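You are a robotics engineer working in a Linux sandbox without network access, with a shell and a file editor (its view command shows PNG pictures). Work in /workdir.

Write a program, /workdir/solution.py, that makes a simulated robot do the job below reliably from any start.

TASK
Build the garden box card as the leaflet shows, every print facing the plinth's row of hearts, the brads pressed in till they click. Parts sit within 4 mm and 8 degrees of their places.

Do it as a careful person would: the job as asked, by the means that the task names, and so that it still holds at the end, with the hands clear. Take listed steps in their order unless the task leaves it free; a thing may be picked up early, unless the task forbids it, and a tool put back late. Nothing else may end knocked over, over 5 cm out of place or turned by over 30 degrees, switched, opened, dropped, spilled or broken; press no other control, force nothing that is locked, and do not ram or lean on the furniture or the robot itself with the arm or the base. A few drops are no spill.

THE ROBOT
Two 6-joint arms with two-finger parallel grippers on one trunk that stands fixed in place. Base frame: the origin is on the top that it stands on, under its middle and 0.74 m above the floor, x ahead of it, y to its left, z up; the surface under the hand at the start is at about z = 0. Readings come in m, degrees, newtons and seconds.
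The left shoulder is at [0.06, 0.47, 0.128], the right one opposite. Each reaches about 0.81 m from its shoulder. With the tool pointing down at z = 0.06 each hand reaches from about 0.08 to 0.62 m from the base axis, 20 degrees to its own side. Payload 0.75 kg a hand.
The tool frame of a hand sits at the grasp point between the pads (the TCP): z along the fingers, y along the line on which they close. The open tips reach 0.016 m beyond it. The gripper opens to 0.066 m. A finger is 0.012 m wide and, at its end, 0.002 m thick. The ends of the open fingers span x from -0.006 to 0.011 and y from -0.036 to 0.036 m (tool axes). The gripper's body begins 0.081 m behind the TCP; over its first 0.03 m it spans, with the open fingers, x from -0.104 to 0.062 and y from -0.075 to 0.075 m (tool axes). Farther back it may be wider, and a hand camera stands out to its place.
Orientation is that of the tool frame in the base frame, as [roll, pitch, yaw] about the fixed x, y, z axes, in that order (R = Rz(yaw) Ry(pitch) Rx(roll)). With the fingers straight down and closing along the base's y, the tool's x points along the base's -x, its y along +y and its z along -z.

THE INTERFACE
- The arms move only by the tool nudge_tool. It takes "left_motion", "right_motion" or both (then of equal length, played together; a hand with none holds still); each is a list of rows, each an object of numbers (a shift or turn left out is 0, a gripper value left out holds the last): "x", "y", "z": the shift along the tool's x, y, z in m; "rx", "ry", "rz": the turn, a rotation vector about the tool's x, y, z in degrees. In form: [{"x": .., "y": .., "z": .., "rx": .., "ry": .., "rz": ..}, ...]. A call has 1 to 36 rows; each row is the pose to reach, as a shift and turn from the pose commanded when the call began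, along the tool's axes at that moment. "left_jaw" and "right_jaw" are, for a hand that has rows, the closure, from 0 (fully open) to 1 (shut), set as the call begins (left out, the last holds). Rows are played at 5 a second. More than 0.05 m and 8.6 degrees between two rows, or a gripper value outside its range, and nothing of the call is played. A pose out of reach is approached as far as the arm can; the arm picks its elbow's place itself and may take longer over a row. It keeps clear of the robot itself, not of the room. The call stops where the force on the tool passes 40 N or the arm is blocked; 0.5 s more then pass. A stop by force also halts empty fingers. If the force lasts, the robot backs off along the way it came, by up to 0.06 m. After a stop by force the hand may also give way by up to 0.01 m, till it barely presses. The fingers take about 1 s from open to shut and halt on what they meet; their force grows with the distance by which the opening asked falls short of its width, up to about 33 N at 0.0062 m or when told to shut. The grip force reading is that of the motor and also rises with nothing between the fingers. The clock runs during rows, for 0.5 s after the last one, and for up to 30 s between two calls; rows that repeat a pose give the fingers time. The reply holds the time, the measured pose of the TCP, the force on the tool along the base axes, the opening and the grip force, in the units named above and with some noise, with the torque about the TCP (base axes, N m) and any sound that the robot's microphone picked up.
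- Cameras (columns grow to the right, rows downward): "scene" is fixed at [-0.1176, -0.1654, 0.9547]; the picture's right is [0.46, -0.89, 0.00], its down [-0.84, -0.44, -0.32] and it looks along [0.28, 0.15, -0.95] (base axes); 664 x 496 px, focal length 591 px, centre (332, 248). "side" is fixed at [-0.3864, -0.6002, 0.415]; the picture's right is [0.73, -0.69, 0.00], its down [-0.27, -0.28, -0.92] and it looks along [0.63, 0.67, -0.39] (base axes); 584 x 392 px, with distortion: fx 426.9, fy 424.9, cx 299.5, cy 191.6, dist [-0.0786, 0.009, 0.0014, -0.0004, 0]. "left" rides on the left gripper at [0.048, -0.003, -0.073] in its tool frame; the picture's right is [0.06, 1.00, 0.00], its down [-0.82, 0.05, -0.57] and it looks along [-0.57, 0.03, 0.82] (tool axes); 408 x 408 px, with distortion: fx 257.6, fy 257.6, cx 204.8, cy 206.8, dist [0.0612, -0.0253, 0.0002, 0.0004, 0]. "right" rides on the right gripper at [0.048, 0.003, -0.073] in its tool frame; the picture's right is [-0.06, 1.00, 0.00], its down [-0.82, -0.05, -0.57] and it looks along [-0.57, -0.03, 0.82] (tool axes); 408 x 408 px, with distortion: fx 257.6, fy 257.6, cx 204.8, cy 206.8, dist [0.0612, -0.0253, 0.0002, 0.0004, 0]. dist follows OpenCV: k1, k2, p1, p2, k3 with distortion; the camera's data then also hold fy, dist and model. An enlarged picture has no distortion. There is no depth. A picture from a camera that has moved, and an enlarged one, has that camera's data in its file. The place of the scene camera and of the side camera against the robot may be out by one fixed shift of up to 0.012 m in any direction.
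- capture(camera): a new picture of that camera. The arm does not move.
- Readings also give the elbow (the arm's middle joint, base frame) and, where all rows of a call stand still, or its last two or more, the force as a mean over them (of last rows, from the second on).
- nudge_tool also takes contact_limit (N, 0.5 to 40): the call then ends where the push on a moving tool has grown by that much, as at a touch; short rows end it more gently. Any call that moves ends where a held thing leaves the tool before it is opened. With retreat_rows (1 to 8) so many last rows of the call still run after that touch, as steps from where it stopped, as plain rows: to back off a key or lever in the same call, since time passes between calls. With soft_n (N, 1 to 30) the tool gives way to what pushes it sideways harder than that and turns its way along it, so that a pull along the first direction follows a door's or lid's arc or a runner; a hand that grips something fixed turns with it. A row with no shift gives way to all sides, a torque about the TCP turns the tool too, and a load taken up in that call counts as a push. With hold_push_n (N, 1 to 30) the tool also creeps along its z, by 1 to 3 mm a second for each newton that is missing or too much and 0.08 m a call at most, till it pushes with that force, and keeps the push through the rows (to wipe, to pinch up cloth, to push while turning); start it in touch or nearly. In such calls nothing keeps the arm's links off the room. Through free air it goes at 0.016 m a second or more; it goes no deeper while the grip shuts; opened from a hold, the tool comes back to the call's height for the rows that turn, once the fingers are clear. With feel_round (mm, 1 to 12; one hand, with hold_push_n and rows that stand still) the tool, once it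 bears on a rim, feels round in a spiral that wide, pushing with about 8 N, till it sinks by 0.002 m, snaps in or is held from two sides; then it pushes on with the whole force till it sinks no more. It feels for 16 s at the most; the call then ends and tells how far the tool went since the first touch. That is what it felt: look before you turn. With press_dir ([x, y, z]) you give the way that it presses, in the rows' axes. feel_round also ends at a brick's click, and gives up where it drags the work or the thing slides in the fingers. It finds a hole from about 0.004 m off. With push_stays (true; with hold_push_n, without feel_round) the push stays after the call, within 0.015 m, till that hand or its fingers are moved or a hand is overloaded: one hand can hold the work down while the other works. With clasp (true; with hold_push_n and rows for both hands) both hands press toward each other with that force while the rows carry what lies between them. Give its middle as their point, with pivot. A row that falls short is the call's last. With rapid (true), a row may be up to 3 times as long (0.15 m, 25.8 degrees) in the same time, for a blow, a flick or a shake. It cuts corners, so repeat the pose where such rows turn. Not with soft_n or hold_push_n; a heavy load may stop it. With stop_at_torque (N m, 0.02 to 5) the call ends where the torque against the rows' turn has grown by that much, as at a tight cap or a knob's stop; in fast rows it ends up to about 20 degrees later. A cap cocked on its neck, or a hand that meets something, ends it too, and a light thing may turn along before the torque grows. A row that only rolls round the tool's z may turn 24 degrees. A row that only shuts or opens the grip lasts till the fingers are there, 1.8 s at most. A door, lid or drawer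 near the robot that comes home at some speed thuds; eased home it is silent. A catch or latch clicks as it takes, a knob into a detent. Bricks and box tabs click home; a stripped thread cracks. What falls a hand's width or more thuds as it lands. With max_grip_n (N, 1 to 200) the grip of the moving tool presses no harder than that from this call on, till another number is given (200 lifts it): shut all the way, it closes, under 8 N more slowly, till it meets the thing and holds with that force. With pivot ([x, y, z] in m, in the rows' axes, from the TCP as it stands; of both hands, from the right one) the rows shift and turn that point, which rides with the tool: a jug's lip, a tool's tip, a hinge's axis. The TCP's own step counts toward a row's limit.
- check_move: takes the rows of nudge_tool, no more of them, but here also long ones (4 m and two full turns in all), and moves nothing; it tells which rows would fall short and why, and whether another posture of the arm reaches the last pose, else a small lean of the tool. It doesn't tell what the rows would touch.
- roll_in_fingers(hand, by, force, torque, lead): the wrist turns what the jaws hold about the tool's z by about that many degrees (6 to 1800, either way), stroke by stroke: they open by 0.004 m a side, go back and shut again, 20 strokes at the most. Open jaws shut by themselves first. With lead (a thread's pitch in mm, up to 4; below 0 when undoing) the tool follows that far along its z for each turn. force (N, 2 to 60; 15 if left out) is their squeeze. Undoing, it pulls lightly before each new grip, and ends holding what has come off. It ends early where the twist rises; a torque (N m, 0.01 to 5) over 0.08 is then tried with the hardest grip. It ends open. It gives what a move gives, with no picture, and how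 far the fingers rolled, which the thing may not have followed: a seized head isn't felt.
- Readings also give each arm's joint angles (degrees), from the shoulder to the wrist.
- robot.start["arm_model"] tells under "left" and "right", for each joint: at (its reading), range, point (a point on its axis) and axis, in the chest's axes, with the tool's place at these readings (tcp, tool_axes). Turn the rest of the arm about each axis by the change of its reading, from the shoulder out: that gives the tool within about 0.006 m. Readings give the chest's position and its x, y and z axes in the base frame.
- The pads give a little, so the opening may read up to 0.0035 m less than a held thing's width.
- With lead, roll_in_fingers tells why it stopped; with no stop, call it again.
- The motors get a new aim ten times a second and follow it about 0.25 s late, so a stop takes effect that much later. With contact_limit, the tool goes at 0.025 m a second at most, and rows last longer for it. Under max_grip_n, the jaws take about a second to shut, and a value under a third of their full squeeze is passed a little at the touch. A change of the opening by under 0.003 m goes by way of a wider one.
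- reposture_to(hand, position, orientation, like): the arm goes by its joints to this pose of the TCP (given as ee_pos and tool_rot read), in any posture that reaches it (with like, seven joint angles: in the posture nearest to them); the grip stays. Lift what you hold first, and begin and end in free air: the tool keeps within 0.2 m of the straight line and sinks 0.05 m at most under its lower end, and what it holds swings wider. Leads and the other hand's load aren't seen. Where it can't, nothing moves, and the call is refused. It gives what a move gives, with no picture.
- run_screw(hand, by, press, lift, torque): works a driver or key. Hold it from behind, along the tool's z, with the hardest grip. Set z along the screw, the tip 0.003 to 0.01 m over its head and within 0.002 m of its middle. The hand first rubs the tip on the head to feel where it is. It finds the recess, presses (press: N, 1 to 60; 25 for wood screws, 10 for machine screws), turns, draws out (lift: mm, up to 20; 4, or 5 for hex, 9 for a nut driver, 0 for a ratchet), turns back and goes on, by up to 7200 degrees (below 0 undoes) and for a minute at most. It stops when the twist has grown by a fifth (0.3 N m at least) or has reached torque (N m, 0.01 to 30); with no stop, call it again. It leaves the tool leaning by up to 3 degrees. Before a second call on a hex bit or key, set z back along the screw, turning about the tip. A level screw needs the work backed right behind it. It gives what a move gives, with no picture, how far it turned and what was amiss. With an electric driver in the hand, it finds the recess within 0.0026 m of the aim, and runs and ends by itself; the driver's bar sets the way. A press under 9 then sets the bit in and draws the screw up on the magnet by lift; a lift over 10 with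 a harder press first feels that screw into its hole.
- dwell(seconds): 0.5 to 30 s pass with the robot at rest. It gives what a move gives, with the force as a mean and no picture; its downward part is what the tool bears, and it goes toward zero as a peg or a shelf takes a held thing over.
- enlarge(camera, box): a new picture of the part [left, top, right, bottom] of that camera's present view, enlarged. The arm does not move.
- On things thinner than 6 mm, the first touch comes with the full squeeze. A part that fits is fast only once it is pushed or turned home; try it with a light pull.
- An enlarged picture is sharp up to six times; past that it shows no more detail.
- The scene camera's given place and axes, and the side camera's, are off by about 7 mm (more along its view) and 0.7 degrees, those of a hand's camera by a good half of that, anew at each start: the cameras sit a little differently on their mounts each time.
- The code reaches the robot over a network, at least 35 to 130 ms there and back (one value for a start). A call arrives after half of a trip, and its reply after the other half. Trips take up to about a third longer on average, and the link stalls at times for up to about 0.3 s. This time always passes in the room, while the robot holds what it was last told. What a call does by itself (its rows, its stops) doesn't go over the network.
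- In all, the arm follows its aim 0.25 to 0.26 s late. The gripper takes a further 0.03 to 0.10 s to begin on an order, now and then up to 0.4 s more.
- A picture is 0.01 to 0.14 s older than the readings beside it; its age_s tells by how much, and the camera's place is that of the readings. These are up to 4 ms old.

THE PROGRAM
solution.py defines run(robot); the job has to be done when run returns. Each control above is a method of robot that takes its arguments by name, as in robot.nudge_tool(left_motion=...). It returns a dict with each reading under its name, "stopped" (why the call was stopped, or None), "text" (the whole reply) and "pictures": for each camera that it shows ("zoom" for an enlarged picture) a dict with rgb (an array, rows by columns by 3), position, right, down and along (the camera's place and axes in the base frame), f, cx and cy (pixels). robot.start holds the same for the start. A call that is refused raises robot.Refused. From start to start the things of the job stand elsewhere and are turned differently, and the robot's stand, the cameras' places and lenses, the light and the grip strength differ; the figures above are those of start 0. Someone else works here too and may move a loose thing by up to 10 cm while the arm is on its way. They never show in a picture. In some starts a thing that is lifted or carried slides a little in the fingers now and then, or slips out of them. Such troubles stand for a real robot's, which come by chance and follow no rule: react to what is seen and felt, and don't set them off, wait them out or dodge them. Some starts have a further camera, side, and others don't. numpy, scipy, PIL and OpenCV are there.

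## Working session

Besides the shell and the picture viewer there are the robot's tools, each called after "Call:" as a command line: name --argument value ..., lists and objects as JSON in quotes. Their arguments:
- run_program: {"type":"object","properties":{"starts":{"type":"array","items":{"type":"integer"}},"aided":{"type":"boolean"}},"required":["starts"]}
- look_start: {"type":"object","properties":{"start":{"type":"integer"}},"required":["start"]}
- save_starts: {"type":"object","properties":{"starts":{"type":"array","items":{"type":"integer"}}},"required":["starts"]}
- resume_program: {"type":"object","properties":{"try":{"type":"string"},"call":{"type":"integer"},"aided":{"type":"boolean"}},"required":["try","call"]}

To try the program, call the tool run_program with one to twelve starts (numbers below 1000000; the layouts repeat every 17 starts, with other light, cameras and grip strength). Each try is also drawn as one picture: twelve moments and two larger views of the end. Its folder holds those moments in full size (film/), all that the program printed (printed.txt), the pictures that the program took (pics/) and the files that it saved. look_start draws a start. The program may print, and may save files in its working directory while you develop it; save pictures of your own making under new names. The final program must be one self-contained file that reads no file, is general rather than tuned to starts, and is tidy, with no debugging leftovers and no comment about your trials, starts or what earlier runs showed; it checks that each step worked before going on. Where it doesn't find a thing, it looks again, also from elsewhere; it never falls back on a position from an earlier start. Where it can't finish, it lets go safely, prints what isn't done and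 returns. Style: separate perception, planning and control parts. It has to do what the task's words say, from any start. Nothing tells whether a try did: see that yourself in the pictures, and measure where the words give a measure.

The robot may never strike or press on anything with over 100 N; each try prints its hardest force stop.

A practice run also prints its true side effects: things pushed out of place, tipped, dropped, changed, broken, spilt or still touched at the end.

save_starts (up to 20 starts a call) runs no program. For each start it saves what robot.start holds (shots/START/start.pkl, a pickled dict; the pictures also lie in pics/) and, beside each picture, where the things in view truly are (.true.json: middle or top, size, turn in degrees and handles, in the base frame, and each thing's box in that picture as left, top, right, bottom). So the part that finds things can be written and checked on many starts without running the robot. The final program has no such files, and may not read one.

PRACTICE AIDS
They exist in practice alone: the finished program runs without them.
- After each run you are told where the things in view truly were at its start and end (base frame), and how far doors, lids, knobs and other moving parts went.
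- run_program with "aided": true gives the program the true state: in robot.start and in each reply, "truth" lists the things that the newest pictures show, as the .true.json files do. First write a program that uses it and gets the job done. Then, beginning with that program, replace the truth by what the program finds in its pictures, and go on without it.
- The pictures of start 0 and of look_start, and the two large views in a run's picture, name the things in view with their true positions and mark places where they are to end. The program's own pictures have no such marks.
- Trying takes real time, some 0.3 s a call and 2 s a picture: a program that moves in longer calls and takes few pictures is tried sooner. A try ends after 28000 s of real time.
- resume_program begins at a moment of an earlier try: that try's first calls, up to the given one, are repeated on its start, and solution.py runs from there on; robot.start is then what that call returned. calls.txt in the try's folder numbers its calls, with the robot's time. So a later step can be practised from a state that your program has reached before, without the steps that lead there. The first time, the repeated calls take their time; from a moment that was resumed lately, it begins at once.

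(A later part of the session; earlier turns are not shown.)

```bash
cd /workdir && cat src/a_geometry.py src/b_models.py
```

```text
"""Builds the garden box card with two arms.

One hand carries a part while the other one watches it with its camera. Every picture is matched
against edge models of the things, which keeps one joint estimate of their poses and of the arms'
errors. The file has five parts: geometry, models, perception, planning and control, and the job.
Lengths are in metres and angles in radians, unless a name or a comment says otherwise.
"""
import itertools

import cv2
import numpy as np
from scipy.ndimage import gaussian_filter1d
from scipy.sparse.csgraph import dijkstra
from scipy.spatial.transform import Rotation

# ======================================================================================
# Geometry
# ======================================================================================

MM = 1e-3
DEG = np.pi / 180
UP = np.array([0.0, 0.0, 1.0])
inv = np.linalg.inv
norm = np.linalg.norm


class Trouble(Exception):
    """A step cannot be done."""


class Unreachable(Trouble):
    """No allowed posture of the arm gives a pose."""


def unit(vectors):
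    return vectors / np.maximum(norm(vectors, axis=-1, keepdims=True), 1e-12)


def rotation(vector):
    return cv2.Rodrigues(np.asarray(vector, float))[0]


def rotation_vector(matrix):
    return Rotation.from_matrix(matrix).as_rotvec()


def rigid(turn=np.eye(3), place=(0, 0, 0)):
    pose = np.eye(4)
    pose[:3, :3], pose[:3, 3] = turn, place
    return pose


def shift(x=0.0, y=0.0, z=0.0):
    return rigid(place=(x, y, z))


def turn(x=0.0, y=0.0, z=0.0):
    return rigid(rotation((x, y, z)))


def flat(x, y, z, yaw):
    return rigid(rotation((0, 0, yaw)), (x, y, z))


def twist_pose(twist):
    return rigid(rotation(twist[3:]), twist[:3])


def pose_twist(pose):
    return np.r_[pose[:3, 3], rotation_vector(pose[:3, :3])]


def apply(pose, points):
    return np.asarray(points, float) @ pose[:3, :3].T + pose[:3, 3]


def raised(pose, height):
    return shift(z=height) @ pose


def at_height(pose, height):
    return raised(pose, height - pose[2, 3])


def heading(pose):
    return np.arctan2(pose[1, 0], pose[0, 0])


def wrap(angle):
    return (angle + np.pi) % (2 * np.pi) - np.pi


def angle_about(axis, a, b):
    return np.arctan2(axis @ np.cross(a, b), a @ b - (a @ axis) * (b @ axis))


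def between(a, b, part):
    """The pose that lies the given part of the way from a to b."""
    swing = rotation(rotation_vector(a[:3, :3].T @ b[:3, :3]) * part)
    return rigid(a[:3, :3] @ swing, a[:3, 3] + (b[:3, 3] - a[:3, 3]) * part)


# ======================================================================================
# Models of the things (sizes in millimetres)
# ======================================================================================

BOARD_TOP = 18 * MM      # height of the plinth and of both racks
TAB_DEPTH = 14 * MM
MAX_GAP = 66 * MM        # of the fingers
TIP = 17.4 * MM          # how far the shut fingertips reach beyond the grasp point


def rectangle(x, y, width, height):
    return np.array([(-1, -1), (1, -1), (1, 1), (-1, 1)]) * (width / 2, height / 2) + (x, y)


def oval(x, y, a, b=None, start=0, end=360):
    angles = np.linspace(start, end, max(9, int(a * abs(end - start) / 120))) * DEG
    return np.c_[x + a * np.cos(angles), y + (b or a) * np.sin(angles)]


def mirrored(right_half):
    half = np.array(right_half, float)
    return np.r_[half, half[::-1] * (-1, 1)]


def along_outline(outline, spacing):
    """Evenly spread points on a closed counter-clockwise outline, with their outward normals."""
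    corners = np.r_[outline, outline[:1]]
    sides = np.diff(corners, axis=0)
    lengths = norm(sides, axis=1)
    ends = np.r_[0, np.cumsum(lengths)]
    count = max(4, int(round(ends[-1] / spacing)))
    spots = (np.arange(count) + 0.5) * ends[-1] / count
    side = np.searchsorted(ends, spots) - 1
    tangents = unit(sides[side])
    return corners[side] + tangents * (spots - ends[side])[:, None], tangents[:, ::-1] * (1, -1)


class Shape:
    """The edges that a thing shows, and the flat outline in its x-y plane that hides other things.

    An edge point has the directions along and across the edge, the normals of the two faces that
    meet there, and a kind: the picture gets darker across a DARK edge, a SMOOTH one shows only where
    it is the thing's contour, and a PRINTED one only where its face is well turned to the camera.
    """

    PLAIN, DARK, SMOOTH, PRINTED = range(4)

    def __init__(self, outline=None, below=0.0, above=0.0):
        self.outline = None if outline is None else np.array(outline, float) * MM
        self.heights = np.array([-below, above]) * MM
        self.rows = np.zeros((0, 16))

    def add(self, points, along, across, face, side, kind=PLAIN):
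        points = np.multiply(points, MM)
        columns = [np.broadcast_to(v, points.shape) for v in (points, along, across, face, side)]
        self.rows = np.r_[self.rows, np.c_[np.hstack(columns), np.full(len(points), kind)]]
        return self

    def add_rim(self, outline, z, facing=1, spacing=3.0, hole=False, face_slope=0.0, side_slope=0.0, kind=PLAIN):
        points, normals = along_outline(outline, spacing)
        across = np.c_[normals, np.zeros(len(points))] * (-1 if hole else 1)
        return self.add(np.c_[points, np.full(len(points), z)], np.cross(UP, across), across,
                        UP * facing + face_slope * across, across + side_slope * UP * facing, self.DARK if hole else kind)

    def add_line(self, start, end, normal, spacing=3.0, kind=PLAIN):
        """A straight edge that is seen from the side of `normal`; across is to its left from there."""
        step = np.subtract(end, start)
        count = max(2, int(norm(step) / spacing))
        points = start + step * (np.arange(count)[:, None] + 0.5) / count
        return self.add(points, unit(step), unit(np.cross(normal, step)), normal, normal, kind)

    def top(self, x):
        points = along_outline(self.outline, 0.5 * MM)[0]
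        return points[abs(points[:, 0] - x) < 1 * MM, 1].max()

    def bounds(self):
        return np.r_[self.outline.min(0), self.heights[0]], np.r_[self.outline.max(0), self.heights[1]]

    def corners(self):
        return np.array(list(itertools.product(*np.transpose(self.bounds()))))


class Card(Shape):
    """A card, 2 mm thick. Its origin is the middle of the line above its tab; z leaves the print."""

    def __init__(self, tab, body, plain_tab=True):
        half = tab / 2
        foot = [(-half, 0), (-half, -11), (2 - half, -14), (half - 2, -14), (half, -11), (half, 0)]
        outline = np.r_[foot, body]
        super().__init__(outline, 1, 1)
        self.tab = tab
        spacing = 2.0 if tab < 20 else 3.5
        for facing in (1, -1):
            self.add_rim(outline, facing, facing, spacing)
        if plain_tab:
            self.add_line((-half, 0, 1), (half, 0, 1), UP, spacing)


def stalk(stem, head):
    """A cut-out: flared foot, stem and head. The head's right half is given from the stem up."""
    return Card(12, mirrored(np.r_[[(10, 0), (stem, 5.3)], head]))


def round_head(stem, height, radius):
    return stalk(stem, oval(0, height, radius, start=-np.degrees(np.arccos(stem / radius)), end=88))


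def wall_card():
    card = Card(92, mirrored([(58, 0), (58, 40), (28, 108), (14, 108), (14, 112.5), (11, 116)]))
    for row, column, facing in itertools.product(range(0, 16, 3), range(-3, 4), (1, -1)):
        x, y = column * 12, 8 + row * 6
        if (row + column) % 2 == 0 and abs(x) < 54 - max(0, y - 40) * 0.44:
            card.add_rim(oval(x, y, 1.7, start=-22.5, end=337.5), facing, facing, 2.7, kind=Shape.PRINTED)
    return card


CARDS = {
    "sky": Card(100, mirrored([(66, 0), (66, 104)]), plain_tab=False),
    "tree": round_head(5, 66, 21),
    "cloud": stalk(3.5, np.r_[[(3.5, 66.3)], oval(10, 74.5, 8, start=-90, end=80), oval(0, 78, 11, start=28, end=88)]),
    "sun": round_head(3.5, 80, 17),
    "hill": Card(88, np.r_[[(66, 0)], oval(31, 0, 46, 50, 40.5, 139.5), oval(-30, 0, 44, 40, 54, 145), [(-66, 0)]]),
    "pink flower": round_head(3.5, 42.5, 13.5),
    "orange flower": round_head(3.5, 48.5, 13.5),
    "butterfly": stalk(3.5, np.r_[oval(5.5, 50.5, 5.5, start=-110, end=30), oval(7.5, 59.5, 7.5, start=-50, end=165)]),
    "red flower": round_head(3.5, 38.5, 13.5),
    "meadow": Card(76, mirrored(np.r_[[(66, 0)], oval(44, -16, 42, start=58.5, end=119),
                                      oval(0, -7, 36, start=49.5, end=88)])),
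    "banner": Card(64, mirrored([(52, 0), (56, 9), (52, 18)]), plain_tab=False),
    "right wall": wall_card(),
    "left wall": wall_card(),
}


def seat(x, y, yaw=0, height=0):
    """The pose of an upright card on a board."""
    return flat(x * MM, y * MM, height * MM, yaw * DEG) @ turn(x=90 * DEG)


# The leaflet's steps in their order. The hearts are on the plinth's -y side.
PLINTH_SEATS = {
    "sky": seat(0, 55),
    "tree": seat(-44, 33), "cloud": seat(0, 33), "sun": seat(44, 33),
    "hill": seat(0, 11),
    "pink flower": seat(-51, -11), "orange flower": seat(-17, -11),
    "butterfly": seat(17, -11), "red flower": seat(51, -11),
    "meadow": seat(0, -33),
    "banner": seat(0, -55),
    "left wall": seat(-74, 0, -90), "right wall": seat(74, 0, 90),
}
RACK_SEATS = {
    "left": {"banner": seat(0, -105, 0, 2), "meadow": seat(0, -63, 0, 2), "hill": seat(0, -21, 0, 2),
             "sky": seat(0, 21, 0, 2), "left wall": seat(0, 63, 0, 2), "right wall": seat(0, 105, 0, 2)},
    "right": {"red flower": seat(-78, 50, 0, 2), "butterfly": seat(-26, 50, 0, 2),
              "pink flower": seat(26, 50, 0, 2), "orange flower": seat(78, 50, 0, 2),
              "sun": seat(-70, 104, 0, 2), "tree": seat(0, 104, 0, 2), "cloud": seat(70, 104, 0, 2)},
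}
ROOF_ON_RACK = shift(0, -36 * MM, 13 * MM)
ROOF_ON_WALLS = shift(z=111 * MM)
WALLS = ("left wall", "right wall")
ROOF_SLOTS = np.array([(-74, 0, 0), (74, 0, 0)]) * MM
BRAD_HOLES = (-45 * MM, 0.0, 45 * MM)


def slot_outline(name, pose, margin):
    """The outline of a card's slot on its board, the given margin wider than the tab all round."""
    box = rectangle(0, 0, CARDS[name].tab + 2 * margin, 2 + 2 * margin)
    return box @ rotation((0, 0, heading(pose)))[:2, :2].T + pose[:2, 3] / MM


def board(width, depth, thickness=18, spacing=5):
    outline = rectangle(0, 0, width, depth)
    return Shape(outline, thickness).add_rim(outline, 0, spacing=spacing)


def plinth_shape(taken=()):
    shape = board(164, 136)
    for name, pose in PLINTH_SEATS.items():
        if name not in taken:
            shape.add_rim(slot_outline(name, pose, 1.3), 0, hole=True, side_slope=0.7)
            shape.add_rim(slot_outline(name, pose, 0.3), -1.5, hole=True, face_slope=1.5, spacing=4)
    return shape


def rack_shape(side, taken):
    shape = board(160, 256) if side == "left" else board(216, 264)
    for name, pose in RACK_SEATS[side].items():
        if name not in taken:
            shape.add_rim(slot_outline(name, pose, 0.5), 0, hole=True)
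    if side == "right":
        for x in (-60, 0, 60):
            shape.add_rim(rectangle(x, -105, 5, 5), 0, hole=True, spacing=2.5)
    return shape


def roof_shape():
    shape = board(168, 52, 3, 4)
    for x in (-74, 74):
        shape.add_rim(rectangle(x, 0, 4, 29.4), 0, hole=True, spacing=2.5)
    for x in BRAD_HOLES:
        shape.add_rim(rectangle(x / MM, 0, 4.4, 4.4), 0, hole=True, spacing=2.2)
    return shape


# Radius and height of a brad's rings, from the pin's tip to the top of the head.
BRAD_RINGS = np.array([(0, -8), (0.8, -8), (1.7, -4.5), (1.7, 0), (9, 0), (9, 7.5), (5.8, 10), (0, 10)])
PIN = 8 * MM


def brad_shape(count=60):
    """A brad; its origin is the middle of the head's underside, and the pin points along -z."""
    shape = Shape(oval(0, 0, 9), 8, 10)
    angles = np.arange(count) * 2 * np.pi / count
    outward, before, after = (np.c_[np.cos(angles + a), np.sin(angles + a), 0 * angles]
                              for a in np.array([0, -1, 1]) * np.pi / count)
    bands = np.diff(BRAD_RINGS, axis=0)
    for k, ((radius, z), (widening, rise)) in enumerate(zip(BRAD_RINGS, bands)):
        if radius > 2:
            below = bands[k - 1, 1] * outward - bands[k - 1, 0] * UP
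            shape.add(radius * outward + z * UP, np.cross(UP, outward), outward, unit(below),
                      unit(rise * outward - widening * UP), Shape.SMOOTH)
        for part in np.linspace(0, 1, int(rise / 0.55) + 1, endpoint=False)[1:6 if z < 0 else None]:
            shape.add((radius + part * widening) * outward + (z + part * rise) * UP, unit(widening * outward + rise * UP),
                      outward, unit(rise * before - widening * UP), unit(rise * after - widening * UP), Shape.SMOOTH)
    return shape


def brad_at_rest(x, y, level, tilt, azimuth):
    """A brad on a level top, its head tipped by `tilt` toward `azimuth` and centred over x, y."""
    axes = turn(z=azimuth) @ turn(y=tilt)
    depth = (BRAD_RINGS[:, 0] * abs(np.sin(tilt)) - BRAD_RINGS[:, 1] * np.cos(tilt)).max() * MM
    return shift(*(np.array([x, y]) - 4.5 * MM * axes[:2, 2]), level + depth) @ axes


# A brad rests balanced on its pin, leaning on pin and rim, on the side of its head, or pin up.
UPRIGHT, LEANING, LYING, UPTURNED = np.radians([0, 44, 90, 180])


def leaflet_shape():
    return board(420, 298, 4, 5)


def finger_section(gap, back):
    """A finger `back` mm behind its tip: its two limits in the tool's x, and its inner and outer y."""
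    half, widening = gap / MM / 2, np.minimum(back, 62)
    flare = 0.0022 * widening ** 2
    return (8.1 + 0.18 * widening + flare, -1.8 - 0.28 * widening - flare,
            half + 0.073 * back, half + np.minimum(1.2 + 0.425 * back + 0.002 * back ** 2, 27))


def finger_corners(gap, sign, back):
    near, far, inner, outer = finger_section(gap, back)
    return np.array([(x, sign * y, TIP / MM - back)
                     for x, y in ((near, outer), (near, inner), (far, inner), (far, outer))])


def fingertips_shape(gap):
    """The outlines of the open fingertips as the hand's own camera sees them."""
    shape = Shape()
    for sign in (1, -1):
        half, z = gap / MM / 2, TIP / MM
        corners = [(12.65, sign * (half + 10.5), z - 22), (8.1, sign * (half + 1.16), z), None,
                   (8.1, sign * half, z), (-1.83, sign * half, z), (-8.63, sign * (half + 1.6), z - 22)]
        for a, b in zip(corners, corners[1:]):
            if a and b:
                shape.add_line(*((a, b) if sign > 0 else (b, a)), unit(np.array([0.5, 0, -1])), 1.5, Shape.DARK)
    return shape


def block(xs, ys, zs):
    return np.array(list(itertools.product(xs, ys, zs)), float)


def hand_hulls(gap):
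    """Convex pieces of a hand in its tool frame: two fingers, rail, camera, bracket and wrist."""
    fingers = [np.vstack([finger_corners(gap, sign, back) for back in (0, 50, 62, 86)]) for sign in (1, -1)]
    bracket = np.array([(x, y, z) for x, z in ((-30, -108), (-30, -130), (-75, -133), (-110, -112), (-100, -84))
                        for y in (-24, 24)], float)
    pieces = fingers + [block((-30, 24), (-77, 77), (-67, -92)), block((22, 64), (-10, 10), (-68, -90)), bracket,
                        block((-36, 24), (-32, 32), (-92, -200))]
    return [piece * MM for piece in pieces]
```

```bash
cd /workdir && cat src/d_world.py src/d2_brads.py; cat an.py; cat lg.sh; cat ed.py
```

```text
class Hand:
    """What is known of one arm: its joint errors, where its tool and camera are, and its opening."""

    PLAY = spread(0.25, 0.08)      # what the joint errors do not explain; it changes as the arm travels

    def __init__(self, belief, start, side):
        self.side, self.sign = side, 1 if side == "left" else -1
        self.kinematics = Kinematics(start, side)
        self.joints = Joints(belief, self.kinematics)
        self.tool = Frame(belief, side + " hand", self.joints, np.eye(4), self.PLAY)
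        self.mount = inv(self.reported_pose(start)) @ camera_pose(start["pictures"][side])
        self.camera = Frame(belief, side, self.tool, self.mount, spread((2.5, 3, 4.5), 0.3))
        self.fingertips = Frame(belief, side + " fingertips", self.tool, np.eye(4), spread(0.2, 0.1))
        self.gap = MAX_GAP
        self.read(start)

    def reported_pose(self, reply):
        axes = Rotation.from_euler("xyz", reply[self.side + "_tool_rot"], degrees=True).as_matrix()
        return rigid(axes, reply[self.side + "_ee_pos"])

    def read(self, reply):
        self.gap = reply[self.side + "_finger_gap"]
        self.note(self.reported_pose(reply), np.radians(reply[self.side + "_joint angles"])[Kinematics.MOVING])

    def note(self, reported_pose, angles):
        angles = self.kinematics.refine(reported_pose, angles, 0.8)
        if self.joints.reading is not None:
            keep = np.exp(-max(0.0, norm(angles - self.joints.reading) - 1 * DEG) / (25 * DEG))
            self.tool.value = twist_pose(pose_twist(self.tool.value) * keep)
            self.tool.belief.forget(self.tool, self.PLAY, keep)
        self.joints.reading = angles

    @property
    def angles(self):
        return self.joints.reading

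    def pose(self, angles=None):
        angles = self.angles if angles is None else angles
        return self.kinematics.forward(angles + self.joints.value)[0] @ self.tool.value

    def hulls(self):
        """Convex pieces of the hand and the arm in the base frame, the two fingers first."""
        pose, _, joints = self.kinematics.forward(self.angles + self.joints.value)
        cube = block(*[(-0.028, 0.028)] * 3)
        return [apply(pose, piece) for piece in hand_hulls(self.gap)] \
            + [np.r_[joints[a] + cube, joints[b] + cube] for a, b in ((1, 2), (2, 4))]


def camera_pose(data):
    return rigid(Rotation.from_matrix(np.c_[data["right"], data["down"], data["along"]]).as_matrix(), data["position"])


class World:
    """The robot's picture of the table. Poses start from a rough idea of the bench and are then seen."""

    SLID = spread((1, 1, 0), (0, 0, 0.5))                   # a board that may have been touched
    MOVED = spread((35, 35, 0), (0, 0, 4))                  # a board that has to be looked for
    STANDING = spread((0.4, 0.2, 0.2), (1.2, 0.2, 0.3))     # a card in a slot

    def __init__(self, start):
        self.belief = belief = Belief()
        self.matcher = Matcher(belief)
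        self.hands = {side: Hand(belief, start, side) for side in ("left", "right")}
        self.fixed_cameras = {name: Frame(belief, name, None, camera_pose(data), spread(7, 0.7))
                              for name, data in start["pictures"].items() if name not in self.hands}
        level = spread((0, 0, 0.3), (0.05, 0.05, 0))
        self.plinth = Frame(belief, "plinth", None, flat(0.2, 0.03, BOARD_TOP, -90 * DEG), self.MOVED + level)
        self.racks, self.cards = {}, {}
        for side, y in (("left", 0.27), ("right", -0.25)):
            rack = Frame(belief, side + " rack", None, flat(0.145, y, BOARD_TOP, -90 * DEG), self.MOVED * 0.6 + level)
            self.racks[side] = rack
            for name, pose in RACK_SEATS[side].items():
                self.cards[name] = Frame(belief, name, rack, pose, self.STANDING, CARDS[name])
        self.roof = Frame(belief, "roof", self.racks["right"], ROOF_ON_RACK, spread((1, 1, 0.3), (0.2, 0.2, 0.5)),
                          roof_shape())
        self.easel = Frame(belief, "easel", None, flat(0.33, 0.03, 0, -90 * DEG), spread((35, 18, 0), (0, 0, 3.5)),
                           Shape(rectangle(0, 75, 420, 150)))
        self.leaflet = Frame(belief, "leaflet", self.easel, turn(x=60 * DEG) @ shift(y=0.149), spread(2, 0.8),
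                             leaflet_shape())
        self.brads = [Frame(belief, "brad %d" % number, None, np.eye(4), spread(0, 0)) for number in (1, 2, 3)]
        self.spots = []          # where loose brads seem to lie
        self.clicks = 0          # how many have been heard
        self.update_slots()

    def listen(self, reply):
        self.clicks += any(word in reply["text"].partition("heard")[2] for word in ("snap", "click"))
        return reply

    def load(self, parent):
        """The things that stand on a board or are held by a tool."""
        return [f for f in self.belief.frames if getattr(f, "parent", None) is parent
                and f.shape is not None and f.shape.outline is not None]

    def with_load(self, frame):
        return [frame] + [thing for part in self.load(frame) for thing in self.with_load(part)]

    def update_slots(self):
        self.plinth.shape = plinth_shape([thing.name for thing in self.load(self.plinth)])
        for side, rack in self.racks.items():
            rack.shape = rack_shape(side, [thing.name for thing in self.load(rack)])

    def attach(self, thing, parent, pose, sigma):
        thing.attach(parent, pose, sigma)
        self.update_slots()

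    def holder(self, thing):
        return next((hand for hand in self.hands.values() if thing.parent is hand.tool), None)

    def play(self, thing):
        """How far a thing may have gone since it was last seen: in the fingers, or on what bears it."""
        swing = max(1.0, 0.06 / np.ptp(thing.shape.corners(), axis=0).max())
        if self.holder(thing):
            return in_plane(thing.value[1, :3], 1, 1.5 * swing)
        return in_plane(thing.pose()[2, :3], 1, 0.5 * swing)

    def touched(self, *things):
        for thing in things:
            self.belief.loosen(thing, self.play(thing))

    def pinched(self, thing, hand, grip):
        """Notes that the fingers have centred a thing between them; `grip` is their planned pose on it."""
        closing = grip[:3, 1]
        slip = pose_twist(grip @ inv(hand.pose()) @ thing.pose())
        slip = np.r_[slip[:3] - closing * (slip[:3] @ closing), closing * (slip[3:] @ closing)]
        self.attach(thing, hand.tool, inv(grip) @ twist_pose(slip), spread(0.2, 0.45))
        self.belief.loosen(thing, self.play(thing) * np.repeat((1.5, 0.7), 3))

    def level_at(self, place):
        """The height of the table or of the board at a place."""
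        for board in (self.plinth, *self.racks.values()):
            if (abs(apply(inv(board.pose()), place)[:2]) < board.shape.outline.max(0)).all():
                return board.pose()[2, 3]
        return 0.0

    def confirm(self, picture, things, needed=0.6, least=20, hidden=True):
        """Fits the things to the picture and keeps the result if enough of their edges are there.

        Returns the share of matched edge points by name, or None, with the belief left as it was.
        """
        before = self.belief.snapshot()
        offsets = [hand.joints.value.copy() for hand in self.hands.values()]
        results = self.matcher.match(picture, things, self.hands.values() if hidden else [])
        count = sum(points for points, _ in results)
        if count < least or sum(points * share for points, share in results) < needed * count:
            self.belief.restore(before)
            return None
        for hand, offset in zip(self.hands.values(), offsets):
            self.belief.loosen(hand.joints, np.full(6, 0.05 * norm(hand.joints.value - offset)))
        return {thing.name: share if points >= 15 else None for thing, (points, share) in zip(things, results)}

    def track(self, picture, frame, factors=(0, 3, 12)):
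        """Confirms a frame with its load, allowing for a larger move at each further attempt."""
        before = self.belief.snapshot()
        for factor in factors:
            self.belief.loosen(frame, self.play(frame) * factor)
            shares = self.confirm(picture, self.with_load(frame), 0.65 if factor else 0.6)
            if shares:
                return shares
            self.belief.restore(before)
        return None

    def track_sway(self, picture):
        """Measures anew how far the side walls lean in their slots, and how far the roof has gone with them."""
        for thing in self.load(self.plinth):
            if thing is self.roof or thing.name in WALLS:
                home, axis, sigma = (ROOF_ON_WALLS, 0, 4 * MM) if thing is self.roof else (PLINTH_SEATS[thing.name], 3, 2 * DEG)
                before, free = self.belief.snapshot(), np.arange(6) == axis
                thing.value = home @ twist_pose(pose_twist(inv(home) @ thing.value) * ~free)
                self.belief.loosen(thing, sigma * free)
                if not self.confirm(picture, self.with_load(thing), 0.7):
                    self.belief.restore(before)

    def search(self, picture, frame, yaws):
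        """Looks for a board in a wide picture, turned by any of the given angles."""
        things, before = self.with_load(frame), self.belief.snapshot()
        best_share, best = 0.0, before
        for pose in self.matcher.sweep(picture, frame, things, self.hands.values(), yaws)[:4]:
            frame.value = pose
            shares = self.confirm(picture, things, 0.62, 80)
            share = np.mean([s for s in shares.values() if s is not None]) if shares else 0.0
            if share > best_share:
                best_share, best = share, self.belief.snapshot()
            self.belief.restore(before)
            if share > 0.85:
                break
        self.belief.restore(best)
        return best_share > 0

    def note_spots(self, spots):
        self.spots = spots + [old for old in self.spots if all(norm(old - new) > 20 * MM for new in spots)]

    def adopt_brad(self, brad, sighting, scores):
        """Gives a brad the pose that explains its sightings best, if its edges are there."""
        pose = sighting.poses[scores.argmax()]
        brad.shape = brad_shape()
        brad.attach(None, pose, in_plane(pose[2, :3], 2, 6) + spread(0.4, 1))
        if self.confirm(sighting.picture, [brad], 0.7):
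            self.spots = [spot for spot in self.spots if norm(spot[:2] - brad.pose()[:2, 3]) > 18 * MM]
            return True
        brad.shape = None
        return False

    def lose_brad(self, brad):
        """Forgets a brad but for the spot under its last known place."""
        place = brad.pose()[:3, 3]
        self.spots.insert(0, np.r_[place[:2], self.level_at(place) + 11 * MM])
        brad.parent = brad.shape = None


def pink_blobs(picture):
    """The patches of a picture that have the colour of a brad's head, as convex masks with their middles."""
    reddish, bluish = (picture.log[..., k] - picture.log[..., 1] for k in (0, 2))
    pink = ((reddish + bluish > 0.3) & (bluish > -0.08)).astype(np.uint8)
    labels = cv2.connectedComponents(cv2.morphologyEx(pink, cv2.MORPH_OPEN, np.ones((3, 3), np.uint8)))[1]
    blobs = []
    for label in np.flatnonzero(np.bincount(labels.ravel()) > 25)[1:]:
        patch = labels == label
        if 0.2 < np.median(reddish[patch]) < 0.74 and 0.05 < np.median(bluish[patch]) < 0.33:
            mask = filled(np.argwhere(patch)[:, ::-1], patch.shape)
            blobs.append((mask, np.argwhere(mask).mean(0)[::-1]))
    return blobs


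def filled(pixels, size):
    hull = cv2.convexHull(np.round(pixels * 8).astype(np.int32))
    return cv2.fillConvexPoly(np.zeros(size, np.uint8), hull, 1, shift=3) > 0


def brad_spots(world, picture):
    """The places in a picture where something of a brad's colour and size lies loose, the likeliest first."""
    eye, spots = picture.camera.pose()[:3, 3], []
    screens = [(thing, thing.pose()) for thing in (world.leaflet, *world.cards.values())]
    taken = [brad.pose()[:3, 3] for brad in world.brads if brad.parent]
    for mask, middle in pink_blobs(picture):
        place = picture.on_level(middle, BOARD_TOP + 9 * MM)[0]
        place = picture.on_level(middle, world.level_at(place) + 11 * MM)[0]
        size = 2 * np.sqrt(mask.sum() / np.pi) * norm(place - eye) / picture.focal
        known = any(Edges.behind(thing, pose, eye, place[None], False)[0] for thing, pose in screens) \
            or any(norm(np.cross(unit(place - eye), other - eye)) < 15 * MM for other in taken)
        if 11 * MM < size < 34 * MM and -0.1 < place[0] < 0.5 and abs(place[1]) < 0.47 and not known:
            spots.append((abs(size - 19 * MM), place))
    return [place for _, place in sorted(spots, key=lambda spot: spot[0])]


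class BradSighting:
    """A brad in one close picture, with how well each way of resting explains its colours."""

    ATTITUDES = [(UPRIGHT, 0), (UPTURNED, 0)] + [(tilt, azimuth * DEG) for tilt in (LEANING, LYING)
                                                 for azimuth in range(0, 360, 10)]
    PIN_POINTS, HEAD_POINTS = (np.array([(radius * np.cos(angle), radius * np.sin(angle), z) for radius, z in rings
                                         for angle in np.arange(32) * np.pi / 16]) * MM
                               for rings in (BRAD_RINGS[1:4], BRAD_RINGS[4:7]))

    def __init__(self, picture, mask, middle, level):
        self.picture, self.pink, self.middle, self.level = picture, mask, middle, level
        self.brass = picture.log[..., 0] - picture.log[..., 2]
        self.poses = [self.placed(*attitude) for attitude in self.ATTITUDES]
        self.scores = np.array([self.score(pose) for pose in self.poses])

    def placed(self, tilt, azimuth):
        """The brad at rest in this attitude, with the middle of its head's outline on that of the patch."""
        height, aim = apply(brad_at_rest(0, 0, self.level, tilt, azimuth), 4.5 * MM * UP)[2], self.middle
        for _ in range(2):
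            pose = brad_at_rest(*self.picture.on_level(aim, height)[0, :2], self.level, tilt, azimuth)
            moments = cv2.moments(cv2.convexHull(self.picture.project(apply(pose, self.HEAD_POINTS)).astype(np.float32)))
            aim = aim + self.middle - np.array([moments["m10"], moments["m01"]]) / moments["m00"]
        return pose

    def score(self, pose):
        head, pin = (filled(self.picture.project(apply(pose, points * 0.975)), self.pink.shape)
                     for points in (self.HEAD_POINTS, self.PIN_POINTS))
        overlap = (head & self.pink).sum() / max((head | self.pink).sum(), 1)
        if apply(inv(pose), self.picture.camera.pose()[:3, 3])[2] > 0:
            pin &= ~head
        if pin.sum() < 0.01 * head.sum():
            return overlap
        around = (cv2.dilate(pin.astype(np.uint8), np.ones((11, 11), np.uint8)) > 0) & ~pin
        yellower = np.median(self.brass[pin]) - np.median(self.brass[around])
        return overlap + pin.sum() / head.sum() * np.clip(yellower / 0.2 - 1, -1, 1)


def sight_brad(world, picture, spot):
    """The sighting of the pink thing nearest to a spot, if it has the shape of a brad."""
    blobs = [(norm(picture.on_level(middle, spot[2])[0] - spot), mask, middle) for mask, middle in pink_blobs(picture)
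             if mask.sum() > 600]
    if blobs:
        distance, mask, middle = min(blobs, key=lambda blob: blob[0])
        sighting = BradSighting(picture, mask, middle, world.level_at(picture.on_level(middle, spot[2])[0]))
        if distance < 0.03 and sighting.scores.max() > 0.8:
            return sighting
    return None
import sys,re,glob
for d in sys.argv[1:]:
  for f in sorted(glob.glob('runs/%s*/log.txt'%d)):
    L=open(f).read().split('\n'); print('#####',f); cur=None; out=[]
    steps=[(i,l) for i,l in enumerate(L) if ' == ' in l]+[(len(L),None)]
    for (i,l),(j,_) in zip(steps,steps[1:]):
        S=L[i:j]; name=re.search('== (.*) sim',l).group(1); c0=int(l.split()[0]); c1=max([int(x.split()[0]) for x in S if x[:4].strip().isdigit()])
        fails=sum(' FAIL ' in x for x in S); ev=[x.strip()[:90] for x in S if re.search('LOST|STOPPED|Error|Trouble:|Unreachable:|Lost:',x) or ('SOUND' in x and 'snap' not in x)]
        offs=[x for x in S if 'offset' in x]; last=re.search(r'\[.*\]',offs[-1]).group(0) if offs else ''
        grips=[re.search(r'\] \[(.*?)\]',x).group(1) for x in S if re.search(r'gap \w+ \[0.0\]',x)]
        extra=''
        if name=='roof': extra='tries %d'%(sum('   roof [' in x for x in S)-1)
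        elif name.startswith('brad'): extra='sights %d snaps %d '%(sum('sight' in x for x in S),sum('snap' in x for x in S))+'; '.join(x.split('bradplan ')[1][:85] for x in S if 'bradplan' in x)
        elif offs: extra='tries %d'%(sum('settle' in x for x in S)-2*len(grips))
        normal=fails==0 and not ev and len(grips)<=1 and extra in('tries 1','')
        if normal: out.append('%s:%d'%(name[:5],c1-c0))
        else: print('  ',c0,name,c1-c0,'calls, fails',fails,'grips',*grips,extra,last,*ev[:6])
    print('   ok',*out)
#!/bin/bash
# lg.sh run from to
awk -v a=$2 -v b=$3 '($1+0>=a && $1+0<=b) || !/^ *[0-9]/' runs/$1/log.txt | python3 -c "
import sys,re
for l in sys.stdin:
    l=l.rstrip()
    if ' see ' in l:
        sh=re.findall(r'(\w{3})(\d+):(\d\.\d\d)',l)
        if len(sh)>3:
            keep=[s for k,s in enumerate(sh) if k==0 or float(s[2])<.6 and int(s[1])>20]
            l=re.sub(r'(\w{3}\d+:\d\.\d\d )+',' '.join('%s%s:%s'%s for s in keep)+' (%d) '%len(sh),l,count=1)
        l=re.sub(r' \d+\.\ds$','',l).replace('-0.0','0').replace('0.0 ','0 ').replace(' 0.0]',' 0]')
        if 'FAIL' in l: l=l.split(' rel')[0]
    if 'state plinth' in l or 'truth plinth' in l: continue
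    print(re.sub(' +',' ',l)[:170])
"
import glob
def sub(f,a,b,n=1):
    f=glob.glob('/workdir/src/'+f+'_*.py')[0] if '.' not in f else f
    s=open(f).read(); assert a in s,(f,a); open(f,'w').write(s.replace(a,b) if n==0 else s.replace(a,b,n))
```

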